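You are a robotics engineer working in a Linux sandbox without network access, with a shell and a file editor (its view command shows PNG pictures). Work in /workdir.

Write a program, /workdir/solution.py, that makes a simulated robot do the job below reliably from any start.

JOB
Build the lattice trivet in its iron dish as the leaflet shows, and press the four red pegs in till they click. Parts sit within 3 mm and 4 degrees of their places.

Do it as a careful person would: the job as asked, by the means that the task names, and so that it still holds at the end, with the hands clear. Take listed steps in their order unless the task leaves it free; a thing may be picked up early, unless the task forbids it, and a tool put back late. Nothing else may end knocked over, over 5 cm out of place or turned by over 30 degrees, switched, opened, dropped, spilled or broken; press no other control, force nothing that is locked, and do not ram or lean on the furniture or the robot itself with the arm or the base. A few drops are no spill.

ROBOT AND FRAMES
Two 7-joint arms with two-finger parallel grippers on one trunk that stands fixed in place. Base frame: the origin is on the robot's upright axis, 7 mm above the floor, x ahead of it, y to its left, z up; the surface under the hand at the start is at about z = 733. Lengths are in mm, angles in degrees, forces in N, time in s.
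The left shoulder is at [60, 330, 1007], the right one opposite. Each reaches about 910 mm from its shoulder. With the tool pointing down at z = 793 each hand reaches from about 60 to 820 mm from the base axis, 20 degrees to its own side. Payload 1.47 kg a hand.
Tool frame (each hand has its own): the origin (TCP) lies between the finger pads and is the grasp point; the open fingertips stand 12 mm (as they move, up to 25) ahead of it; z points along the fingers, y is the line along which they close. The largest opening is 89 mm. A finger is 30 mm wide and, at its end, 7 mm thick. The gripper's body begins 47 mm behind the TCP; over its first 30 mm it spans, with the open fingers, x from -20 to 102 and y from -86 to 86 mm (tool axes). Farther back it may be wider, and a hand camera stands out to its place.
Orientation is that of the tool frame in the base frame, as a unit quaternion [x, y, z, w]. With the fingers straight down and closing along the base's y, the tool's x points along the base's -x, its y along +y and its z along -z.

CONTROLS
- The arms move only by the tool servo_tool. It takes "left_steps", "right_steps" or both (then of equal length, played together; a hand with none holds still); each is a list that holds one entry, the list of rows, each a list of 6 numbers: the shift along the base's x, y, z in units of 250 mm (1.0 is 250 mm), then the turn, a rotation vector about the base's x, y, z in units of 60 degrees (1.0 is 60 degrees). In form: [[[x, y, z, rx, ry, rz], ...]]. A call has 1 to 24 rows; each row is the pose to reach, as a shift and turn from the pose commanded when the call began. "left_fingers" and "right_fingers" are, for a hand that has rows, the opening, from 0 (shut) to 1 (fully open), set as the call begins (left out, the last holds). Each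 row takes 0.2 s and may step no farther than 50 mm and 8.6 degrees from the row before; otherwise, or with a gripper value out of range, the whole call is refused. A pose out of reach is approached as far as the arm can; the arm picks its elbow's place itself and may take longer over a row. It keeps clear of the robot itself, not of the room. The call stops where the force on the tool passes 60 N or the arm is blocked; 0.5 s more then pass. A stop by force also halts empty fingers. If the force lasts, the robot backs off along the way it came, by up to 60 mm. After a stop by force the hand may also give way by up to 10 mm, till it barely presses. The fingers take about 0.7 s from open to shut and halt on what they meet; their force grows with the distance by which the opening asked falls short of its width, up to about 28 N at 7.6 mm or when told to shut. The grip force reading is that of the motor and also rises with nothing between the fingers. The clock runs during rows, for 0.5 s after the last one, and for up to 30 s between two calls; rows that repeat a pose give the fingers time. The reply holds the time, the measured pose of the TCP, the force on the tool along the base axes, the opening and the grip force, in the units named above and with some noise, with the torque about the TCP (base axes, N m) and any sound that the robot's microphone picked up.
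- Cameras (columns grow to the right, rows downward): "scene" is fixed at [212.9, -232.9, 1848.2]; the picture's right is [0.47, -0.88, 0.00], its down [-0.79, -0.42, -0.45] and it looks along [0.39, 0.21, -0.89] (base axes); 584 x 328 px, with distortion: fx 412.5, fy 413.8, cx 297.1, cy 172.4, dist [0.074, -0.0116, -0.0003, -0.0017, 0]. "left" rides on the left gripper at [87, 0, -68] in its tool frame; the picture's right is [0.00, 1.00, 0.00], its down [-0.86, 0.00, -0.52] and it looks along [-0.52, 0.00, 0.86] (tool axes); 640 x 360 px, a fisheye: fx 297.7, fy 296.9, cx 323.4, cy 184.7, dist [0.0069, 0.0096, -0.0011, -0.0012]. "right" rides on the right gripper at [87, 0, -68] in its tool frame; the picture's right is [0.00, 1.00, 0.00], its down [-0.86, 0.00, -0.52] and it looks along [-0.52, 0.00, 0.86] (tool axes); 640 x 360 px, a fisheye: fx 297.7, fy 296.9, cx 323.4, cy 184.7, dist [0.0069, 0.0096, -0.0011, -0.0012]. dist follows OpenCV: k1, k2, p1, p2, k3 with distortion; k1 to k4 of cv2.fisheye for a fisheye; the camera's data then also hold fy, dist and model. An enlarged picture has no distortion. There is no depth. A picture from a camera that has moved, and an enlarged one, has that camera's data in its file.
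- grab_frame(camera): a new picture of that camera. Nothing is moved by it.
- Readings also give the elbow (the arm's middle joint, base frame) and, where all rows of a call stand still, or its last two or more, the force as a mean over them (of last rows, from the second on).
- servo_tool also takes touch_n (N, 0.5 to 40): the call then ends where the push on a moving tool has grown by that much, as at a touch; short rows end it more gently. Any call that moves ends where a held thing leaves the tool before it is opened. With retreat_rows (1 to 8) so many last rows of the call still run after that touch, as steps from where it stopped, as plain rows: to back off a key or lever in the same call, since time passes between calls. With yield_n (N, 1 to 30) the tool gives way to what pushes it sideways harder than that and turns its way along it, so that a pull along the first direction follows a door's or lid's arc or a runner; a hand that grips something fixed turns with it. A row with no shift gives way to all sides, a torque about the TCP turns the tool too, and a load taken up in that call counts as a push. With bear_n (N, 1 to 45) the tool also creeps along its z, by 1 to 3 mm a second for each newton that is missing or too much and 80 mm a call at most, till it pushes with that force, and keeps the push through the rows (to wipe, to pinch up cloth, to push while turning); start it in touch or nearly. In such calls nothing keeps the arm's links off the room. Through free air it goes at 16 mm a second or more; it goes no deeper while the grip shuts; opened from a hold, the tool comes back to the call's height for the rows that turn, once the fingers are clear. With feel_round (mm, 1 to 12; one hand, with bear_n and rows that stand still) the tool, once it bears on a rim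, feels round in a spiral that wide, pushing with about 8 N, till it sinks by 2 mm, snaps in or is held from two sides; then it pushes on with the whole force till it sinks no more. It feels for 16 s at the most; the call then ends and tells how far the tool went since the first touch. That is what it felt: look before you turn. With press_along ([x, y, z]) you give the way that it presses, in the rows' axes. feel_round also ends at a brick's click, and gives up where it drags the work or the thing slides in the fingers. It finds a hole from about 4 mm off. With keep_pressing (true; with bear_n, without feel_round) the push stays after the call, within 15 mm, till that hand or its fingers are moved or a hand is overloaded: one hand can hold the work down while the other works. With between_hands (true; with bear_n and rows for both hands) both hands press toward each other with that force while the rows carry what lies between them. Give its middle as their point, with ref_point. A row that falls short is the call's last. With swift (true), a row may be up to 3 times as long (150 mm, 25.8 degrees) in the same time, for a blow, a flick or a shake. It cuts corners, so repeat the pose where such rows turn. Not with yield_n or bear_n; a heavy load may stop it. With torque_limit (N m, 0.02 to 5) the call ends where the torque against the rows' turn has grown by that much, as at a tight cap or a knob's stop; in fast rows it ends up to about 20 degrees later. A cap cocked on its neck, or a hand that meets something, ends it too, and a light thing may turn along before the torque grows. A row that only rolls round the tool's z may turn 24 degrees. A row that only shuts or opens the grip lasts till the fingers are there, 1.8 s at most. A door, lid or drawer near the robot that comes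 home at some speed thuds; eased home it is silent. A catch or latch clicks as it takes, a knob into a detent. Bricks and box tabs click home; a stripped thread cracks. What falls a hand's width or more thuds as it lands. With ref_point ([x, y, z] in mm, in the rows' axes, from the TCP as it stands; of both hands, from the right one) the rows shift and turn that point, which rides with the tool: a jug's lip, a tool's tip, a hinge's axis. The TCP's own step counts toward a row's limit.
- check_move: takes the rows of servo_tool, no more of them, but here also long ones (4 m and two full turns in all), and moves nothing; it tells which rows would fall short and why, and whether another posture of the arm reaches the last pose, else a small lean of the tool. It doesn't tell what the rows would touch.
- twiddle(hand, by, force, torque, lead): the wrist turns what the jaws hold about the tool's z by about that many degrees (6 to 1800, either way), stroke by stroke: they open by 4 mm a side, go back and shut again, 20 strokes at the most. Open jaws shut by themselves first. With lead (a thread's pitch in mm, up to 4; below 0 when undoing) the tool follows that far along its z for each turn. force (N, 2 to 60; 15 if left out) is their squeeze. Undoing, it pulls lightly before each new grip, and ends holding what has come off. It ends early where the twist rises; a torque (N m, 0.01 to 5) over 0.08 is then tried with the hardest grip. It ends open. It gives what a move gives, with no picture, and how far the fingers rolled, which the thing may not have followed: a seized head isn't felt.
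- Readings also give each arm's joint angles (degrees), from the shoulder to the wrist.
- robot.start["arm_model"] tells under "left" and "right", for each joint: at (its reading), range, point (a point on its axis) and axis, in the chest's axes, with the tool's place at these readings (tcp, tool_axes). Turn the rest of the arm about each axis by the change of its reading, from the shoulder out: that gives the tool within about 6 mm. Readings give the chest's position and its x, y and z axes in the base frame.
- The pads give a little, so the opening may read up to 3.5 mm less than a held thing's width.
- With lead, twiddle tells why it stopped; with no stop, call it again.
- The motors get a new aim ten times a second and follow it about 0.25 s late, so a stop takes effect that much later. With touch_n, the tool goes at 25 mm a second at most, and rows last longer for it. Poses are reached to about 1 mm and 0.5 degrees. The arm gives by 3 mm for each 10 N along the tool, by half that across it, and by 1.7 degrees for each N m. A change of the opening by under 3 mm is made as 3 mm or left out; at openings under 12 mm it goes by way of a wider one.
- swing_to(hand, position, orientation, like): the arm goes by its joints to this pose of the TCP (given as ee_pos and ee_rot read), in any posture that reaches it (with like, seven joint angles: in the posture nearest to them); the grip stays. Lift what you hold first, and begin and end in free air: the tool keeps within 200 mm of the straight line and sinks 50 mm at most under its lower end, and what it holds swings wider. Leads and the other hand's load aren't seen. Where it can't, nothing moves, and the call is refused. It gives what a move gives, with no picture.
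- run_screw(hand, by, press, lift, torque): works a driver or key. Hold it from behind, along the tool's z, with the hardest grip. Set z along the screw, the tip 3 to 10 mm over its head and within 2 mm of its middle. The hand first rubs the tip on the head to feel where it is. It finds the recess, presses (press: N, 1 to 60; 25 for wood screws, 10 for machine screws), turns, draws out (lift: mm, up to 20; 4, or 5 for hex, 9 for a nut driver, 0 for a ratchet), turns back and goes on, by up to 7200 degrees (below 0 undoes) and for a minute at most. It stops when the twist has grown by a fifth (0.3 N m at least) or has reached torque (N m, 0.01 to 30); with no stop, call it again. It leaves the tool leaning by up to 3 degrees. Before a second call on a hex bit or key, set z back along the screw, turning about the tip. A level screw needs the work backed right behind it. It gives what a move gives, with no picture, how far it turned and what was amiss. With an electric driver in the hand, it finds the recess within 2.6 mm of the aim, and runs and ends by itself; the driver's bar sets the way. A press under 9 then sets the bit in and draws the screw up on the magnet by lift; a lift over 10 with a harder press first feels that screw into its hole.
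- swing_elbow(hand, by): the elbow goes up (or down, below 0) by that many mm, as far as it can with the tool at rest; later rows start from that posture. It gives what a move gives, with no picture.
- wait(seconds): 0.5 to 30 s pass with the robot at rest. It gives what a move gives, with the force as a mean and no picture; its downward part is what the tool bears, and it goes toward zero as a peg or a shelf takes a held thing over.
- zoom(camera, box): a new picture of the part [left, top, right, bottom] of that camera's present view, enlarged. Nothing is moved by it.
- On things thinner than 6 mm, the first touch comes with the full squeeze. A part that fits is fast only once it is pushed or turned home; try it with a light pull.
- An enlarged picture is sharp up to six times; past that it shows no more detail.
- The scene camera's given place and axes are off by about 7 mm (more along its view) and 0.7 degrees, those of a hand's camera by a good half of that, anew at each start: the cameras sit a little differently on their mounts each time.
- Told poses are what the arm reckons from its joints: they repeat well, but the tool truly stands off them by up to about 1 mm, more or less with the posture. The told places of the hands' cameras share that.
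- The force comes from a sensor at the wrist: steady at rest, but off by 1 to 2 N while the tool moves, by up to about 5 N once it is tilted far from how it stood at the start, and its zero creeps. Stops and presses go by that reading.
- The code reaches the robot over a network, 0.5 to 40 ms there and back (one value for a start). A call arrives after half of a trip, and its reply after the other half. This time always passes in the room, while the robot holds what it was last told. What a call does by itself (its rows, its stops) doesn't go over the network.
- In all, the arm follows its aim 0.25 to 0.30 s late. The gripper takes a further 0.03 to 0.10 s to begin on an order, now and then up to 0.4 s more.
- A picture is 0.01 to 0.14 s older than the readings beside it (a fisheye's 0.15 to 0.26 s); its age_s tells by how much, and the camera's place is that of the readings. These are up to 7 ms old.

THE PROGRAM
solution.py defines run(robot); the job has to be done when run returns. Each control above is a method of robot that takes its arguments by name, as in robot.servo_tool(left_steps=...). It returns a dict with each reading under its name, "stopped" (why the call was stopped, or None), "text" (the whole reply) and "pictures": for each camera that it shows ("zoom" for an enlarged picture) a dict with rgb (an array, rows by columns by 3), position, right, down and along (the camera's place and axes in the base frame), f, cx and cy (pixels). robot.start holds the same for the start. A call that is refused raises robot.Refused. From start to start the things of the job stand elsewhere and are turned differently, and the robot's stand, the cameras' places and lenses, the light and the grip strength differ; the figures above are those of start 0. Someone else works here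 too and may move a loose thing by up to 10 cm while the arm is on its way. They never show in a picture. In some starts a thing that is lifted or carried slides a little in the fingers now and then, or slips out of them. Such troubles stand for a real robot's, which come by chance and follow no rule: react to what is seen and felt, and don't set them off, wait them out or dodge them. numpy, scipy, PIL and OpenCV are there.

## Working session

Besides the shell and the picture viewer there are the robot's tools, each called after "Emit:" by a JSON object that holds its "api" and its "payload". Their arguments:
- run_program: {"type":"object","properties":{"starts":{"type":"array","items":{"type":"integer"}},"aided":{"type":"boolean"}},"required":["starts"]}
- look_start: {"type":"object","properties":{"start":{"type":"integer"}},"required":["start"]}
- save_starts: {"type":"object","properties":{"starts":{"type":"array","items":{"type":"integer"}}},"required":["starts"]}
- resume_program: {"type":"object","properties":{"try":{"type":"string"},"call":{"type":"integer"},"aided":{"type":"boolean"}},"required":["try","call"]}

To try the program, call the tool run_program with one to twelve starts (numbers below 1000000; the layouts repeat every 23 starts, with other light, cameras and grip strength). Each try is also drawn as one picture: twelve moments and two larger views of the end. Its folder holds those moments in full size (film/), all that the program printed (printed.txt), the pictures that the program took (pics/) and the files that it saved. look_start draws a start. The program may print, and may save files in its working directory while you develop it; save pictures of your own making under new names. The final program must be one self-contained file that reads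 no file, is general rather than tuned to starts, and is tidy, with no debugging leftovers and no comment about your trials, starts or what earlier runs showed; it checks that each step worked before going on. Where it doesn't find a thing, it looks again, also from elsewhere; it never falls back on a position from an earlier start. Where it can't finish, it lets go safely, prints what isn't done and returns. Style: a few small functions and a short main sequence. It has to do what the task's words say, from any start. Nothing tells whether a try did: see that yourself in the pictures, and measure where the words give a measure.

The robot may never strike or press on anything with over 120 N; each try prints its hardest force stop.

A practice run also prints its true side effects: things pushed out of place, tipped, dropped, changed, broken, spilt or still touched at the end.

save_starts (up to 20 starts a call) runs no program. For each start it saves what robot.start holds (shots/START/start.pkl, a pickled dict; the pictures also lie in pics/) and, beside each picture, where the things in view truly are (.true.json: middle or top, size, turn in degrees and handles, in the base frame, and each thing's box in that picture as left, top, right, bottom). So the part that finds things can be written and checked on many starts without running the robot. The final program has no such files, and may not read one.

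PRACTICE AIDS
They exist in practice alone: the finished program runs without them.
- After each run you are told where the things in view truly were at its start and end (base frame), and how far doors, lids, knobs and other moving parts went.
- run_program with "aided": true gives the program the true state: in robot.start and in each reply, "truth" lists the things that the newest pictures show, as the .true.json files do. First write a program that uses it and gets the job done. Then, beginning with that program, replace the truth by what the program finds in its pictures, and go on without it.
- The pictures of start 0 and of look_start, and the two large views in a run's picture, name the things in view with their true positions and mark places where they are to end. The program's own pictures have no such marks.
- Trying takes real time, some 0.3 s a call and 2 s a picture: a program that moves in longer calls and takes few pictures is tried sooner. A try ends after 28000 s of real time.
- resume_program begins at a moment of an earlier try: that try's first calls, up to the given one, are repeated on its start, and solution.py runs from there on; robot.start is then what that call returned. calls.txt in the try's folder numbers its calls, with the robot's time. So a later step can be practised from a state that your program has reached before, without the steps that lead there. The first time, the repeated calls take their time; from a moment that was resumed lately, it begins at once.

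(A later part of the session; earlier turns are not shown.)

Emit:
{"api": "run_program", "payload": {"starts": [4,1], "aided": true}}

```text
start 4: the program ran to its end; ended at 655 s after 389 calls; force stops 0; side effects: none; picture: runs/014_start4/film.png
truly, at the start (base frame, mm): short maple slat middle [564.0, 199.0, 758.0], turned -81.0 degrees; long maple slat middle [656.0, 176.0, 758.0], turned -95.0 degrees; short maple slat middle [609.0, 173.0, 758.0], turned -87.0 degrees; short walnut slat middle [626.0, -383.0, 758.0], turned -94.0 degrees; long walnut slat middle [411.0, -340.0, 758.0], turned 33.0 degrees; long walnut slat middle [738.0, -431.0, 758.0], turned -87.0 degrees; short walnut slat middle [861.0, -361.0, 758.0], turned 137.0 degrees; red peg middle [781.0, 257.0, 762.0], turned 56.0 degrees; red peg middle [494.0, 122.0, 762.0], turned 136.0 degrees; red peg middle [816.0, 160.0, 762.0], turned 80.0 degrees; red peg middle [331.0, 134.0, 762.0], turned -178.0 degrees; thumb nut middle [537.0, 625.0, 754.0], turned -87.0 degrees; thumb nut middle [539.0, 569.0, 754.0], turned -87.0 degrees; ring burr middle [605.0, 613.0, 762.0], turned -87.0 degrees; burr spindle middle [609.0, 531.0, 813.0], turned -87.0 degrees; thumb nut middle [542.0, 513.0, 754.0], turned -87.0 degrees
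truly, at the end (base frame, mm): short maple slat middle [632.0, -115.0, 765.0], turned -88.0 degrees; long maple slat middle [685.0, -113.0, 765.0], turned 92.0 degrees; short maple slat middle [736.0, -111.0, 765.0], turned -88.0 degrees; short walnut slat middle [687.0, -185.0, 765.0], turned 2.0 degrees; long walnut slat middle [686.0, -137.0, 765.0], turned 2.0 degrees; long walnut slat middle [684.0, -89.0, 765.0], turned -178.0 degrees; short walnut slat middle [682.0, -41.0, 765.0], turned -178.0 degrees; red peg middle [781.0, 257.0, 762.0], turned 56.0 degrees; red peg middle [494.0, 122.0, 762.0], turned 136.0 degrees; red peg middle [816.0, 160.0, 762.0], turned 80.0 degrees; red peg middle [331.0, 134.0, 762.0], turned -167.0 degrees; thumb nut middle [542.0, 513.0, 754.0], turned -87.0 degrees; thumb nut middle [544.0, 457.0, 754.0], turned -87.0 degrees; thumb nut middle [539.0, 569.0, 754.0], turned -87.0 degrees; setting wheel middle [549.0, 400.0, 753.0], turned -87.0 degrees; burr spindle middle [609.0, 531.0, 813.0], turned -87.0 degrees
[222 t383] TROUBLE the red peg has shifted in the fingers
[302 t514] TROUBLE the red peg has shifted in the fingers
[382 t644] TROUBLE the red peg has shifted in the fingers
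[389 t655] END cpu 159

start 1: the program ran to its end; ended at 518 s after 300 calls; force stops 0; side effects: none; picture: runs/014_start1/film.png
truly, at the start (base frame, mm): short maple slat middle [595.0, 42.0, 757.0], turned 85.0 degrees; long maple slat middle [693.0, 10.0, 757.0], turned -100.0 degrees; short maple slat middle [492.0, -19.0, 757.0], turned -103.0 degrees; short walnut slat middle [532.0, -583.0, 757.0], turned -78.0 degrees; long walnut slat middle [386.0, -443.0, 757.0], turned -38.0 degrees; long walnut slat middle [750.0, -592.0, 757.0], turned 23.0 degrees; short walnut slat middle [627.0, -591.0, 757.0], turned -101.0 degrees; red peg middle [874.0, -11.0, 762.0], turned 164.0 degrees; red peg middle [638.0, 87.0, 762.0], turned 140.0 degrees; red peg middle [866.0, 16.0, 762.0], turned -144.0 degrees; red peg middle [468.0, -194.0, 762.0], turned 149.0 degrees; thumb nut middle [703.0, 468.0, 754.0], turned -101.0 degrees; thumb nut middle [692.0, 414.0, 754.0], turned -101.0 degrees; thumb nut middle [681.0, 359.0, 754.0], turned -101.0 degrees; ring burr middle [767.0, 440.0, 761.0], turned -101.0 degrees; burr spindle middle [751.0, 360.0, 813.0], turned -101.0 degrees
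truly, at the end (base frame, mm): short maple slat middle [722.0, -295.0, 764.0], turned 79.0 degrees; long maple slat middle [670.0, -285.0, 764.0], turned -101.0 degrees; short maple slat middle [619.0, -275.0, 764.0], turned -101.0 degrees; short walnut slat middle [532.0, -583.0, 757.0], turned -78.0 degrees; long walnut slat middle [666.0, -309.0, 764.0], turned -11.0 degrees; long walnut slat middle [676.0, -264.0, 780.0], turned -11.0 degrees; short walnut slat middle [627.0, -591.0, 757.0], turned -101.0 degrees; red peg middle [874.0, -11.0, 762.0], turned 164.0 degrees; red peg middle [638.0, 87.0, 762.0], turned 140.0 degrees; red peg middle [866.0, 16.0, 762.0], turned -144.0 degrees; red peg middle [468.0, -194.0, 762.0], turned 149.0 degrees; thumb nut middle [692.0, 414.0, 754.0], turned -101.0 degrees; thumb nut middle [703.0, 468.0, 754.0], turned -101.0 degrees; thumb nut middle [681.0, 359.0, 754.0], turned -101.0 degrees; thumb nut middle [670.0, 304.0, 754.0], turned -101.0 degrees; trivet dish middle [670.0, -285.0, 756.0], turned -101.0 degrees
[157 t280] TROUBLE the long walnut slat has shifted in the fingers
[226 t369] TROUBLE no long walnut slat is to be seen
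[294 t481] TROUBLE no long walnut slat is to be seen
[300 t518] END cpu 116
```

```bash
cd /workdir && wc -l src/*.py && cat src/10_geometry.py src/20_arm.py src/30_camera.py
```

```text
   87 src/10_geometry.py
   87 src/20_arm.py
   58 src/30_camera.py
  134 src/32_shapes.py
   84 src/34_fit.py
  140 src/40_motion.py
  106 src/50_survey.py
  145 src/52_find.py
   80 src/54_bench.py
  174 src/60_plan.py
  176 src/70_handle.py
   27 src/90_main.py
 1298 total
"""Builds the lattice trivet: three maple slats, four walnut slats, four pegs.

Lengths are in mm, angles in degrees, and a pose is a 4 x 4 matrix.
"""
import itertools
from dataclasses import dataclass

import cv2
import numpy as np
from scipy import fft, ndimage
from scipy.optimize import least_squares
from scipy.spatial import cKDTree
from scipy.spatial.transform import Rotation


class Trouble(Exception):
    """A step that did not work out."""


# ---------------------------------------------------------------- geometry

def rot(axis, degrees):
    """Pose, or array of poses, turned about one coordinate axis."""
    angle = np.radians(degrees)
    i, j = {'x': (1, 2), 'y': (2, 0), 'z': (0, 1)}[axis]
    pose = np.tile(np.eye(4), np.shape(angle) + (1, 1))
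    pose[..., i, i] = pose[..., j, j] = np.cos(angle)
    pose[..., j, i], pose[..., i, j] = np.sin(angle), -np.sin(angle)
    return pose


def shift(x=0.0, y=0.0, z=0.0):
    pose = np.eye(4)
    pose[:3, 3] = x, y, z
    return pose


def from_twist(twist):
    """Pose from a shift and a rotation vector."""
    pose = shift(*twist[:3])
    pose[:3, :3] = cv2.Rodrigues(np.radians(twist[3:6]))[0]
    return pose


def twist_to(goal, start):
    """Shift and rotation vector, in base axes, that lead from start to goal."""
    turn = Rotation.from_matrix(goal[:3, :3] @ start[:3, :3].T)
    return np.r_[goal[:3, 3] - start[:3, 3], turn.as_rotvec(degrees=True)]


def inv(pose):
    return np.linalg.inv(pose)


def apply(pose, points):
    return np.asarray(points) @ pose[:3, :3].T + pose[:3, 3]


def norm(vectors):
    return np.linalg.norm(vectors, axis=-1)


def heading(vector):
    return np.degrees(np.arctan2(vector[..., 1], vector[..., 0]))


def box(x, y, z):
    """Box as its low and high corner; a single number is a half width."""
    return np.array([sorted(s) if np.ndim(s) else (-s, s) for s in (x, y, z)], float).T


def corners(bounds):
    return np.array(list(itertools.product(*bounds.T)))


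def box_distance(bounds, points):
    """Distance of points from a box, negative inside it."""
    out = np.maximum(bounds[0] - points, points - bounds[1])
    return norm(np.maximum(out, 0)) + np.minimum(out.max(-1), 0)


def grid(x_range, y_range, step, z=0.0):
    """Points of a level grid; rows run along x and columns along y."""
    x, y = np.meshgrid(np.arange(*x_range, step), np.arange(*y_range, step), indexing='ij')
    return np.stack([x, y, np.full(x.shape, z)], -1).astype(np.float32)


# ---------------------------------------------------------------- the robot's shape

FULL_OPENING = 89.0
FINGERS_DOWN = rot('x', 180)
UPPER_ARM = np.array([52.5, 0, 293.0])
FOREARM = np.array([-77.5, 0, 342.5])
WRIST = np.array([-76.0, 0, 246.8])
JOINT_RANGE = np.array([[-105, -65, -85, 30, -140, -30, -160], [105, 108, 85, 165, 140, 108, 160]])
# Balls (x, y, z, radius) that wrap the links after joints 3, 4, 5 and 6 of the right arm, and the hand.
LINK_BALLS = [np.array(balls, float) for balls in (
    [[0, 0, 170, 55], [52, 0, 293, 60], [52, -65, 293, 66]],
    [[-65, -55, 75, 62], [-77, 0, 165, 52]],
    [[0, -45, -90, 48], [0, -50, 0, 52], [0, 0, 0, 52]],
    [[-76, 0, 10, 50], [-76, 0, 75, 55]],
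    [[0, 0, 5, 24], [0, 25, -60, 40], [0, -25, -60, 40], [0, 0, -110, 62], [96, 0, -87, 25], [58, 0, -112, 15]])]


def fingertip(opening):
    """How far the fingertips stand ahead of the TCP."""
    return np.sqrt(54.7 ** 2 - (opening / 2 - 8.7) ** 2) - 29.7


def hand_boxes(opening, closed_to=None):
    """Boxes in the tool frame that wrap the hand while it closes from one opening to another."""
    closed_to = opening if closed_to is None else closed_to
    inner, outer, tip = closed_to / 2, opening / 2, fingertip(closed_to)
    boxes = [box((38, 117), 16, (-125, -69)), box((-60, 38), 56, (-200, -88)), box(24, 56, (-90, -47))]
    for side in (-1, 1):
        boxes += [box(16, (side * inner, side * (outer + 7)), (tip - 45, tip)),
                  box(9, (side * inner, side * (outer + 14)), (tip - 45, tip - 11)),
                  box(16, (side * inner, side * (outer + 22)), (-50, tip - 43)),
                  box(8, (side * inner, side * (0.72 * outer + 54)), (-75, tip - 57))]
    return boxes


def tool_down(position, camera_heading, lean=0.0):
    """Tool pose with the fingers down, leaning toward the side that the camera is on."""
    return shift(*position) @ rot('z', camera_heading) @ rot('y', -lean) @ FINGERS_DOWN


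class Kinematics:
    """Joint geometry of one arm; the left arm mirrors the right."""

    def __init__(self, shoulder, mirrored):
        self.shoulder = shoulder
        self.signs = np.array([-1, 1, -1, 1, -1, 1, -1] if mirrored else [1] * 7)
        self.link_balls = [balls * [1, self.signs[0], 1, 1] for balls in LINK_BALLS]

    def frames(self, joints):
        q = (np.atleast_2d(joints) * self.signs).T
        third = shift(*self.shoulder) @ rot('z', q[0]) @ rot('y', q[1]) @ rot('z', q[2])
        fourth = third @ shift(*UPPER_ARM) @ rot('y', q[3])
        fifth = fourth @ shift(*FOREARM) @ rot('z', q[4])
        sixth = fifth @ rot('y', q[5])
        return third, fourth, fifth, sixth, sixth @ shift(*WRIST) @ rot('z', q[6] + 180)

    def balls(self, joints, hand=True, held=None):
        """Centres (posture, ball, xyz) and radii of the balls that wrap the arm and what it holds."""
        load = [np.c_[apply(held.pose, held.shape.balls[:, :3]), held.shape.balls[:, 3]]] if held else []
        groups = self.link_balls[:4] + ([np.vstack([self.link_balls[4], *load])] if hand else [])
        centres = [balls[:, :3] @ frame[:, :3, :3].transpose(0, 2, 1) + frame[:, None, :3, 3]
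                   for balls, frame in zip(groups, self.frames(joints))]
        return np.concatenate(centres, 1), np.vstack(groups)[:, 3]

    def postures(self, pose):
        """Joint angles that put the tool at a pose, for all settings of the last joint."""
        q7 = np.repeat(np.arange(-160, 161, 1.5), 2)
        branch = np.resize([1, -1], len(q7))
        sixth = (pose @ rot('z', 180 - q7))[:, :3, :3]
        wrist = pose[:3, 3] - self.shoulder - sixth @ WRIST
        upper, fore = norm(UPPER_ARM), norm(FOREARM)
        bend = (norm(wrist) ** 2 - upper ** 2 - fore ** 2) / (2 * upper * fore)
        q4 = np.degrees(np.arccos(UPPER_ARM @ FOREARM / upper / fore) + np.arccos(bend.clip(-1, 1)))
        in_fourth = rot('y', -q4)[:, :3, :3] @ UPPER_ARM + FOREARM
        in_sixth = np.einsum('nji,nj->ni', sixth, wrist)
        rise = in_fourth[:, 2] / norm(in_sixth[:, ::2])
        q6 = branch * np.degrees(np.arccos(rise.clip(-1, 1))) - heading(in_sixth[:, [2, 0]])
        q5 = heading(in_fourth) - heading(np.einsum('nij,nj->ni', rot('y', q6)[:, :3, :3], in_sixth))
        third = sixth @ (rot('y', -q6) @ rot('z', -q5) @ rot('y', -q4))[:, :3, :3]
        q2 = np.degrees(np.arccos(third[:, 2, 2].clip(-1, 1)))
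        q = np.c_[heading(third[:, :, 2]), q2, heading(third[:, 2] * [-1, 1, 1]), q4, q5, q6, q7]
        q = q[(abs(bend) < 1) & (abs(rise) < 1)]
        q = np.r_[q, q * [1, -1, 1, 1, 1, 1, 1] + [180, 0, 180, 0, 0, 0, 0]]
        q = (q * self.signs + 180) % 360 - 180
        return q[((q >= JOINT_RANGE[0]) & (q <= JOINT_RANGE[1])).all(1)]


# ---------------------------------------------------------------- pictures

class View:
    """An enlarged (pinhole) picture of a hand camera."""

    def __init__(self, picture, hand, mount, mount_error, opening):
        self.hand, self.rgb, self.opening = hand, picture['rgb'], opening
        self.focal, self.centre = picture['f'], np.array([picture['cx'], picture['cy']])
        self.told = camera_pose(picture)
        self.tool = self.told @ inv(mount)
        self.pose = self.told @ mount_error
        self.tone = np.log(self.rgb.astype(np.float32) + 12)
        self.mask_hand(7 if np.allclose(mount_error, np.eye(4)) else 1)

    def project(self, points):
        local = apply(inv(self.pose), points)
        return (local[..., :2] / np.maximum(local[..., 2:], 1) * self.focal + self.centre).astype(np.float32)

    def at_height(self, pixels, z):
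        """Points at height z that these pixels show."""
        rays = np.c_[(pixels - self.centre) / self.focal, np.ones(len(pixels))] @ self.pose[:3, :3].T
        return self.pose[:3, 3] + rays * (z - self.pose[2, 3]) / rays[:, 2:]

    def mask_hand(self, margin):
        """Marks the pixels that the hand itself does not cover."""
        self.clear = np.ones(self.rgb.shape[:2], np.uint8)
        for bounds in hand_boxes(self.opening)[2:]:
            outline = self.project(apply(self.tool, corners(bounds + [[-margin], [margin]])))
            cv2.fillConvexPoly(self.clear, cv2.convexHull(outline.clip(-2e4, 2e4).astype(np.int32)), 0)

    def sample(self, points, image=None):
        """Values of an image of this view at a 2-D array of points, and which of them are in sight."""
        return self.read(self.project(points), image)

    def read(self, pixels, image=None):
        image = self.tone if image is None else image
        return (cv2.remap(image, pixels, None, cv2.INTER_LINEAR, borderMode=cv2.BORDER_REPLICATE),
                cv2.remap(self.clear, pixels, None, cv2.INTER_NEAREST) > 0)


def camera_pose(picture):
    pose = shift(*picture['position'])
    axes = np.array([picture['right'], picture['down'], picture['along']]).T
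    pose[:3, :3] = Rotation.from_matrix(axes).as_matrix()
    return pose


def blur(image, sigma):
    return cv2.GaussianBlur(image, (0, 0), sigma)


def texture(tone):
    """Fine detail of a picture, with its contrast evened out."""
    grey = tone.mean(2)
    detail = blur(grey, 0.9) - blur(grey, 3.5)
    return detail / np.sqrt(blur(detail ** 2, 4) + 0.006 ** 2)
```

```bash
cd /workdir && cat src/32_shapes.py src/34_fit.py src/40_motion.py
```

```text
# ---------------------------------------------------------------- the parts of the kit

SLAT_WIDTH, SLAT_HEIGHT = 16.0, 20.0
MAPLE_ROWS = (-52.0, 0.0, 52.0)
WALNUT_ROWS = (-72.0, -24.0, 24.0, 72.0)
DISH_FLOOR, DISH_RIM = 7.0, 13.0
LATTICE_TOP = DISH_FLOOR + SLAT_HEIGHT
HEAD_RADIUS, HEAD_HEIGHT, STEM_RADIUS, STEM_LENGTH = 9.0, 11.0, 3.0, 18.5


def chain(points, longest=22.0):
    """Short edges (edge, end, xyz) along a polyline."""
    runs = [np.linspace(a, b, int(norm(np.subtract(b, a)) // longest) + 2) for a, b in zip(points[:-1], points[1:])]
    return np.concatenate([np.stack([run[:-1], run[1:]], 1) for run in runs])


def circle(radius, z, count, x=0.0):
    """Edges tangent to a level circle."""
    half = 0.5 * np.pi * radius / count
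    return np.array([apply(shift(x, 0, z) @ turn, [(radius, -half, 0), (radius, half, 0)])
                     for turn in rot('z', np.arange(count) * 360 / count)])


def prism(profile, half_width):
    """Edges of a closed (x, z) outline drawn out along y."""
    faces = [chain([(x, y, z) for x, z in profile + profile[:1]]) for y in (-half_width, half_width)]
    return np.concatenate(faces + [chain([(x, -half_width, z), (x, half_width, z)]) for x, z in profile])


def fill(bounds, step=4.0):
    """Points that fill a box."""
    axes = [np.linspace(low, high, int((high - low) / step) + 2) for low, high in bounds.T]
    return np.stack(np.meshgrid(*axes), -1).reshape(-1, 3)


class Shape:
    """A rigid thing: the edges that show in pictures and the boxes that make up its body."""
    view_angle = 35

    def __init__(self, name, lines, boxes):
        self.name, self.lines, self.boxes = name, lines, boxes
        self.points = np.vstack([fill(bounds) for bounds in boxes])

    def edges(self, eye):
        return self.lines

    def distance(self, points):
        return np.min([box_distance(bounds, points) for bounds in self.boxes], 0)


class Slat(Shape):
    """Origin in the middle, x along it and z up as built: maple has its notches up, walnut down."""

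    def __init__(self, name, length, holes=False):
        self.length, self.maple = length, 'maple' in name
        notches, up = (WALNUT_ROWS, 10) if self.maple else (MAPLE_ROWS, -10)
        end = length / 2
        cuts = [(x + dx, z) for x in notches for dx, z in ((-9.3, up), (-8.4, 0), (8.4, 0), (9.3, up))]
        lines = [prism([(end, up), (end, -up), (-end, -up), (-end, up)] + cuts, SLAT_WIDTH / 2)]
        lines += [circle(3.4, z, 4, x) for x in (notches[0], notches[-1]) for z in (0, -up) if holes]
        teeth = np.reshape([-end] + [x for x, z in cuts if z] + [end], (-1, 2))
        boxes = [box(end, SLAT_WIDTH / 2, (0, -up))] + [box(x, SLAT_WIDTH / 2, SLAT_HEIGHT / 2) for x in teeth]
        super().__init__(name, np.concatenate(lines), boxes)
        self.balls = np.array([(x, 0, 0, 16) for x in np.linspace(8 - end, end - 8, 7)])


class Peg(Shape):
    """Origin under the head, z from the tip toward the head."""
    view_angle = 16

    def __init__(self):
        lines = [circle(HEAD_RADIUS, z, 14) for z in (0, HEAD_HEIGHT)] + [circle(1.8, -STEM_LENGTH, 5)]
        super().__init__('red peg', np.concatenate(lines), [box(8, 8, (0, HEAD_HEIGHT)), box(3, 3, (-STEM_LENGTH, 0))])
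        self.rounds = ((HEAD_RADIUS, 0, HEAD_HEIGHT), (STEM_RADIUS, 2 - STEM_LENGTH, 0))
        self.balls = np.array([(0, 0, 0, 16.0)])

    def edges(self, eye):
        sides = [chain(apply(rot('z', heading(eye) + side), [(radius, 0, low), (radius, 0, high)]), 6)
                 for radius, low, high in self.rounds for side in (-90, 90)]
        return np.concatenate([self.lines] + sides)

    def distance(self, points):
        out, z = norm(points[..., :2]), points[..., 2]
        return np.min([np.max([out - radius, low - z, z - high], 0) for radius, low, high in self.rounds], 0)


class Dish(Shape):
    """Origin under the middle, x through the handles."""

    def __init__(self):
        lines = [circle(120.1, DISH_RIM, 40), circle(113.2, DISH_RIM, 40), circle(112.9, DISH_FLOOR, 40)]
        for x, y, side in itertools.product((-48, 48), MAPLE_ROWS, (-1, 1)):
            lug = [(-6, 10), (6, 10), (6, 13), (-6, 13), (-6, 10)]
            lines.append(chain([(x + dx, y + side * dy, 12) for dx, dy in lug]))
        handle = [((122, 32.7), (139, 29.3)), ((122, 24.8), (136, 22)), ((141.5, 0), (141.5, 13)), ((150, 0), (150, 13))]
        for edge, mirror in itertools.product(handle, itertools.product((-1, 1), (-1, 1), (1,))):
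            lines.append(chain([(x, y, 12) for x, y in edge], 7) * mirror)
        super().__init__('dish', np.concatenate(lines), [box(80, 80, (0, DISH_FLOOR))])
        rim = [circle(radius, DISH_RIM, 180)[:, 0] for radius in (113, 120)]
        handles = [fill(box((side * 120, side * 152), 33, (16, 17))) for side in (-1, 1)]
        self.points = np.vstack([self.lines.reshape(-1, 3)] + rim + handles)


LONG_MAPLE, SHORT_MAPLE = Slat('long maple slat', 221), Slat('short maple slat', 187, holes=True)
LONG_WALNUT, SHORT_WALNUT = Slat('long walnut slat', 212), Slat('short walnut slat', 154, holes=True)
PEG, DISH = Peg(), Dish()
BLOCK = Shape('peg block', prism([(100, 11), (100, -11), (-100, -11), (-100, 11)], 18), [box(100, 18, 11)])

# The leaflet's steps in their order: each part and its place in the dish.
LEAFLET = (
    [(shape, shift(0, y, DISH_FLOOR + 10)) for shape, y in ((LONG_MAPLE, 0), (SHORT_MAPLE, 52), (SHORT_MAPLE, -52))]
    + [(shape, shift(x, 0, DISH_FLOOR + 10) @ rot('z', 90))
       for shape, x in ((LONG_WALNUT, -24), (LONG_WALNUT, 24), (SHORT_WALNUT, -72), (SHORT_WALNUT, 72))]
    + [(PEG, shift(x, y, LATTICE_TOP)) for y in (52, -52) for x in (-72, 72)])


@dataclass(eq=False)
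class Thing:
    """A shape at a pose, and how well its edges were borne out by the pictures (0 to 1)."""
    shape: Shape
    pose: np.ndarray
    match: float = 0.0

    @property
    def position(self):
        return self.pose[:3, 3]

    def points(self):
        return apply(self.pose, self.shape.points)

    def distance(self, points):
        return self.shape.distance(apply(inv(self.pose), points))


# ---------------------------------------------------------------- fitting shapes to pictures

def visible_edges(things, view, blockers):
    """The edges of the things, in the base frame, that nothing hides from the camera."""
    eye = view.pose[:3, 3]
    edges = np.concatenate([apply(t.pose, t.shape.edges(apply(inv(t.pose), eye))) for t in things])
    ends = view.project(edges)
    edges = edges[view.sample(edges)[1].all(1) & (norm(ends[:, 1] - ends[:, 0]) > 1.5)]
    middles = edges.mean(1)[:, None]
    rays = middles + (eye - middles) / norm(eye - middles)[..., None] * np.linspace(1, 10, 22)[:, None] ** 2
    hidden = [(thing.distance(rays) < -0.1).any(1) for thing in (*things, *blockers)]
    return edges[~np.any(hidden, 0)]


def edge_readings(edges, view, pivot, reach):
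    """For each edge: how it shifts sideways as the thing moves, and the offsets (mm) and strengths of
    the steps in colour near it."""
    ends, middles = view.project(edges), edges.mean(1)
    across = (ends[:, 1] - ends[:, 0])[:, ::-1] * [1, -1]
    across /= norm(across)[:, None]
    pixel_size = norm(middles - view.pose[:3, 3]) / view.focal
    span = int(reach / np.median(pixel_size)) + 4
    along = np.linspace(ends[:, 0], ends[:, 1], 12, axis=1)[:, 1:-1]
    pixels = (along[:, :, None] + np.arange(-span, span + 1)[:, None] * across[:, None, None]).astype(np.float32)
    tone, seen = view.read(pixels.reshape(-1, 2 * span + 1, 2))
    profile = tone.reshape(len(edges), 10, -1, 3).mean(1)
    steps = norm(ndimage.gaussian_filter1d(profile, 0.9, axis=1, order=1)) * 3
    low, mid, high = steps[:, :-2], steps[:, 1:-1], steps[:, 2:]
    peaks = mid * ((mid > low) & (mid >= high) & seen.reshape(len(edges), 10, -1).all(1)[:, 1:-1])
    places = np.arange(1 - span, span) + (0.5 * (high - low) / np.maximum(2 * mid - low - high, 1e-6)).clip(-1, 1)
    strongest = np.argsort(-peaks, 1)[:, :7]
    peaks, places = (np.take_along_axis(values, strongest, 1) for values in (peaks, places))
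    nudged = [view.project(pivot + apply(from_twist(unit * 0.2), middles - pivot)) for unit in np.eye(6)]
    slopes = ((nudged - view.project(middles)) * across).sum(2).T * pixel_size[:, None] / 0.2
    return slopes, places * pixel_size[:, None], peaks ** 2 / (peaks ** 2 + 0.12 ** 2), np.hypot(0.3, 0.7 * pixel_size)


def agreement(readings, twists, slack):
    """For each trial twist and edge, how well the nearest step agrees and where that step lies."""
    slopes, places, strengths, blurs = readings
    misses = (places - (twists @ slopes.T)[..., None]) / np.hypot(blurs, slack)[:, None]
    scores = strengths * np.exp(-0.5 * misses ** 2)
    return scores.max(2), places[np.arange(len(places)), scores.argmax(2)]


def best_twist(readings, doubt, spent, spread):
    """The small motion that lays the most edges on steps, having regard to the motion already spent."""
    slopes = readings[0]
    trials = np.random.default_rng(0).normal(size=(1200, 6)) * np.linspace(0, spread, 1200)[:, None] ** 0.5 * doubt
    trials = trials[np.argsort(-agreement(readings, trials, 1.2)[0].sum(1))[:24]]
    for slack in (1.2, 0.9, 0.6, 0.4, 0.2, 0, 0, 0):
        weights, places = agreement(readings, trials, slack)
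        weighted = slopes.T * (weights / readings[3] ** 2)[:, None]
        pull = weighted @ places[..., None] - (spent / doubt ** 2)[:, None]
        trials = np.linalg.solve(weighted @ slopes + np.diag(doubt ** -2), pull)[..., 0]
    scores = agreement(readings, trials, 0)[0]
    best = np.argmax(scores.sum(1) - 0.25 * norm((trials + spent) / doubt) ** 2)
    return trials[best], scores[best]


def fit(things, views, doubt, axes=np.eye(4), blockers=()):
    """Moves things as one body until their edges lie on those in the views; returns the first of them.

    doubt holds the likely error along and about each of the given axes.
    """
    doubt, spent = np.array(doubt, float), np.zeros(6)
    to_base = np.kron(np.eye(2), axes[:3, :3])
    lever = np.radians(norm(things[0].shape.points).max())
    for spread, reach in ((1.5, 2.5 * doubt[:3].max() + 1.5 * lever * doubt[3:].max()), (0.05, 3)):
        pivot = things[0].position
        in_sight = [(visible_edges(things, view, blockers), view) for view in views]
        in_sight = [(edges, view) for edges, view in in_sight if len(edges) > 5]
        if not in_sight:
            return Thing(things[0].shape, things[0].pose)
        slopes, *rest = map(np.concatenate, zip(*(edge_readings(*sight, pivot, reach) for sight in in_sight)))
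        twist, scores = best_twist((slopes @ to_base, *rest), doubt, spent, spread)
        spent += twist
        motion = shift(*pivot) @ from_twist(to_base @ twist) @ shift(*-pivot)
        things = [Thing(t.shape, motion @ t.pose) for t in things]
    along = np.vstack([edges.mean(1) for edges, _ in in_sight]) @ things[0].pose[:3, 0]
    weakest = min(stretch.mean() for stretch in np.array_split(scores[along.argsort()], int(np.ptp(along) / 35) + 1))
    return Thing(things[0].shape, things[0].pose, (scores.mean() + weakest) / 2)


# ---------------------------------------------------------------- moving

class Arm(Kinematics):
    """One arm with its gripper and camera."""

    def __init__(self, robot, name, bench):
        start = robot.start
        super().__init__(np.add(start['chest position'], start['arm_model'][name]['point'][0]), name == 'left')
        self.robot, self.name, self.bench = robot, name, bench
        self.other = None
        self.held, self.grip = None, None
        self.note(start)
        self.aim = self.pose
        self.lens = start['pictures'][name]
        self.mount = inv(self.pose) @ camera_pose(self.lens)
        self.mount_error = np.eye(4)

    def note(self, reply):
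        self.reply = reply
        self.pose = shift(*reply[self.name + '_ee_pos'])
        self.pose[:3, :3] = Rotation.from_quat(reply[self.name + '_ee_rot']).as_matrix()
        self.joints = np.array(reply[self.name + '_joint angles'])
        self.force = np.array(reply[self.name + '_ft_force'])
        self.opening = reply[self.name + '_grip_width']

    def rest(self, seconds=0.5):
        self.note(self.robot.wait(seconds=seconds))

    def move(self, goal, step=25.0, opening=None, still=0, **options):
        """Moves in a straight line; tells whether something stopped the hand on its way."""
        start, twist = self.aim, twist_to(goal, self.aim)
        count = int(max(norm(twist[:3]) / step, norm(twist[3:]) / 6)) + 1
        shares = np.minimum(np.arange(1, count + still + 1) / count, 1)[:24]
        options[self.name + '_steps'] = [np.outer(shares, twist / [250, 250, 250, 60, 60, 60]).tolist()]
        if opening is not None:
            options[self.name + '_fingers'] = float(min(opening / FULL_OPENING, 1))
        self.note(self.robot.servo_tool(**options))
        stopped, share = self.reply['stopped'], shares[-1]
        if stopped:
            share = (self.pose[:3, 3] - start[:3, 3]) @ twist[:3] / max(twist[:3] @ twist[:3], 1e-6)
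        self.aim = from_twist(np.r_[start[:3, 3], 0, 0, 0] + share * twist) @ shift(*-start[:3, 3]) @ start
        if 'measured one' in (stopped or '') or norm(self.aim[:3, 3] - self.pose[:3, 3]) > 20:
            self.aim = self.pose
        if not stopped and share < 1:
            return self.move(goal, step, still=still, **options)
        return bool(stopped)

    def rise(self, height):
        self.move(shift(z=height) @ self.aim, step=10)

    def set_fingers(self, opening):
        self.move(self.aim, opening=opening, still=2)

    def load(self):
        """The held part in the base frame."""
        return Thing(self.held.shape, self.pose @ self.held.pose)

    def room(self, joints, other_joints=None):
        """For each posture, how far the arm stays from the surroundings and from the other arm."""
        centres, radii = self.balls(joints, held=self.held)
        others, other_radii = self.other.balls(self.other.joints if other_joints is None else other_joints)
        to_other = (norm(centres[:, :, None] - others[0]) - other_radii).min(2)
        return (np.minimum(self.bench.distance(centres), to_other) - radii).min(1)

    def best_posture(self, pose):
        """The easiest clear posture for a tool pose and its cost; the cost is infinite if there is none."""
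        q = self.postures(pose)
        if not len(q):
            return None, np.inf
        centres, radii = self.balls(q, hand=False)
        room = (self.bench.distance(centres) - radii).min(1)
        cost = ((q[:, 2] / 50) ** 2 + (q[:, 4] / 110) ** 2 + (q[:, 6] / 130) ** 4
                + (np.maximum(45 - q[:, 3], 0) / 12) ** 2 + (np.maximum(70 - room, 0) / 25) ** 2)
        cost[room < 15] = np.inf
        return q[cost.argmin()], cost.min()

    def way_is_clear(self, stops):
        """Whether swinging through these postures comes no nearer to anything than its ends do."""
        path = np.vstack([np.linspace(a, b, 25) for a, b in zip([self.joints] + stops, stops)])
        room = self.room(path)
        return room.min() > min(20, room[0] - 2, max(room[-1] - 2, -5))

    def swing(self, pose, joints, splits=2):
        """Goes to a pose by the joints; a swing that the robot finds too wide is made in halves."""
        try:
            self.note(self.robot.swing_to(hand=self.name, position=pose[:3, 3].tolist(), like=joints.tolist(),
                                          orientation=Rotation.from_matrix(pose[:3, :3]).as_quat().tolist()))
        except self.robot.Refused:
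            if not splits:
                raise
            halfway = (self.joints + joints) / 2
            self.swing(self.frames(halfway)[-1][0], halfway, splits - 1)
            self.swing(pose, joints, splits - 1)
        self.aim = self.pose if self.reply['stopped'] else pose
        if self.reply['stopped']:
            raise Trouble(f'the {self.name} arm was stopped: {self.reply["stopped"]}')

    def routes(self, goal):
        """Lists of poses that lead to the goal, the most direct one first."""
        yield [goal]
        for rise in (60, 150):
            above, over = shift(z=rise) @ self.aim, shift(z=rise) @ goal
            yield from ([above, goal], [over, goal], [above, over, goal])
        for inward in (0, 150):
            middle = shift(y=-np.sign(self.shoulder[1]) * inward) @ self.home()
            yield from ([middle, goal], [above, middle, goal], [middle, over, goal], [above, middle, over, goal])

    def travel(self, goal):
        """Goes to a pose in free air by a way that is clear of everything known."""
        for route in self.routes(goal):
            stops, costs = zip(*map(self.best_posture, route))
            if max(costs) < np.inf and self.way_is_clear(list(stops)):
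                try:
                    for pose, joints in zip(route, stops):
                        self.swing(pose, joints)
                    return
                except self.robot.Refused:
                    continue
        raise Trouble(f'the {self.name} arm has no clear way to {goal[:3, 3].round()}')

    def home(self):
        y = max(self.shoulder[1] * 1.5, self.bench.right_end(380) + 170)
        return tool_down((380, y, self.bench.z + 230), 0)

    def park(self):
        if norm(twist_to(self.home(), self.aim)) > 25:
            self.travel(self.home())

    def look(self, target, half_angle=90):
        """Enlarges a square of the camera's view about a point, as wide as the view allows."""
        self.rest()
        ray = apply(inv(self.pose @ self.mount @ self.mount_error), target)
        off_axis = ray[:2] * np.arctan2(norm(ray[:2]), ray[2]) / max(norm(ray[:2]), 1e-6)
        size = np.array(self.lens['rgb'].shape[1::-1])
        half = min(int(self.lens['f'] * np.radians(half_angle)), size[1] // 2)
        centre = np.clip(self.lens['f'] * off_axis + [self.lens['cx'], self.lens['cy']], half, size - half)
        reply = self.robot.zoom(camera=self.name, box=np.r_[centre - half, centre + half].astype(int).tolist())
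        return View(reply['pictures']['zoom'], self.name, self.mount, self.mount_error, self.opening)
```

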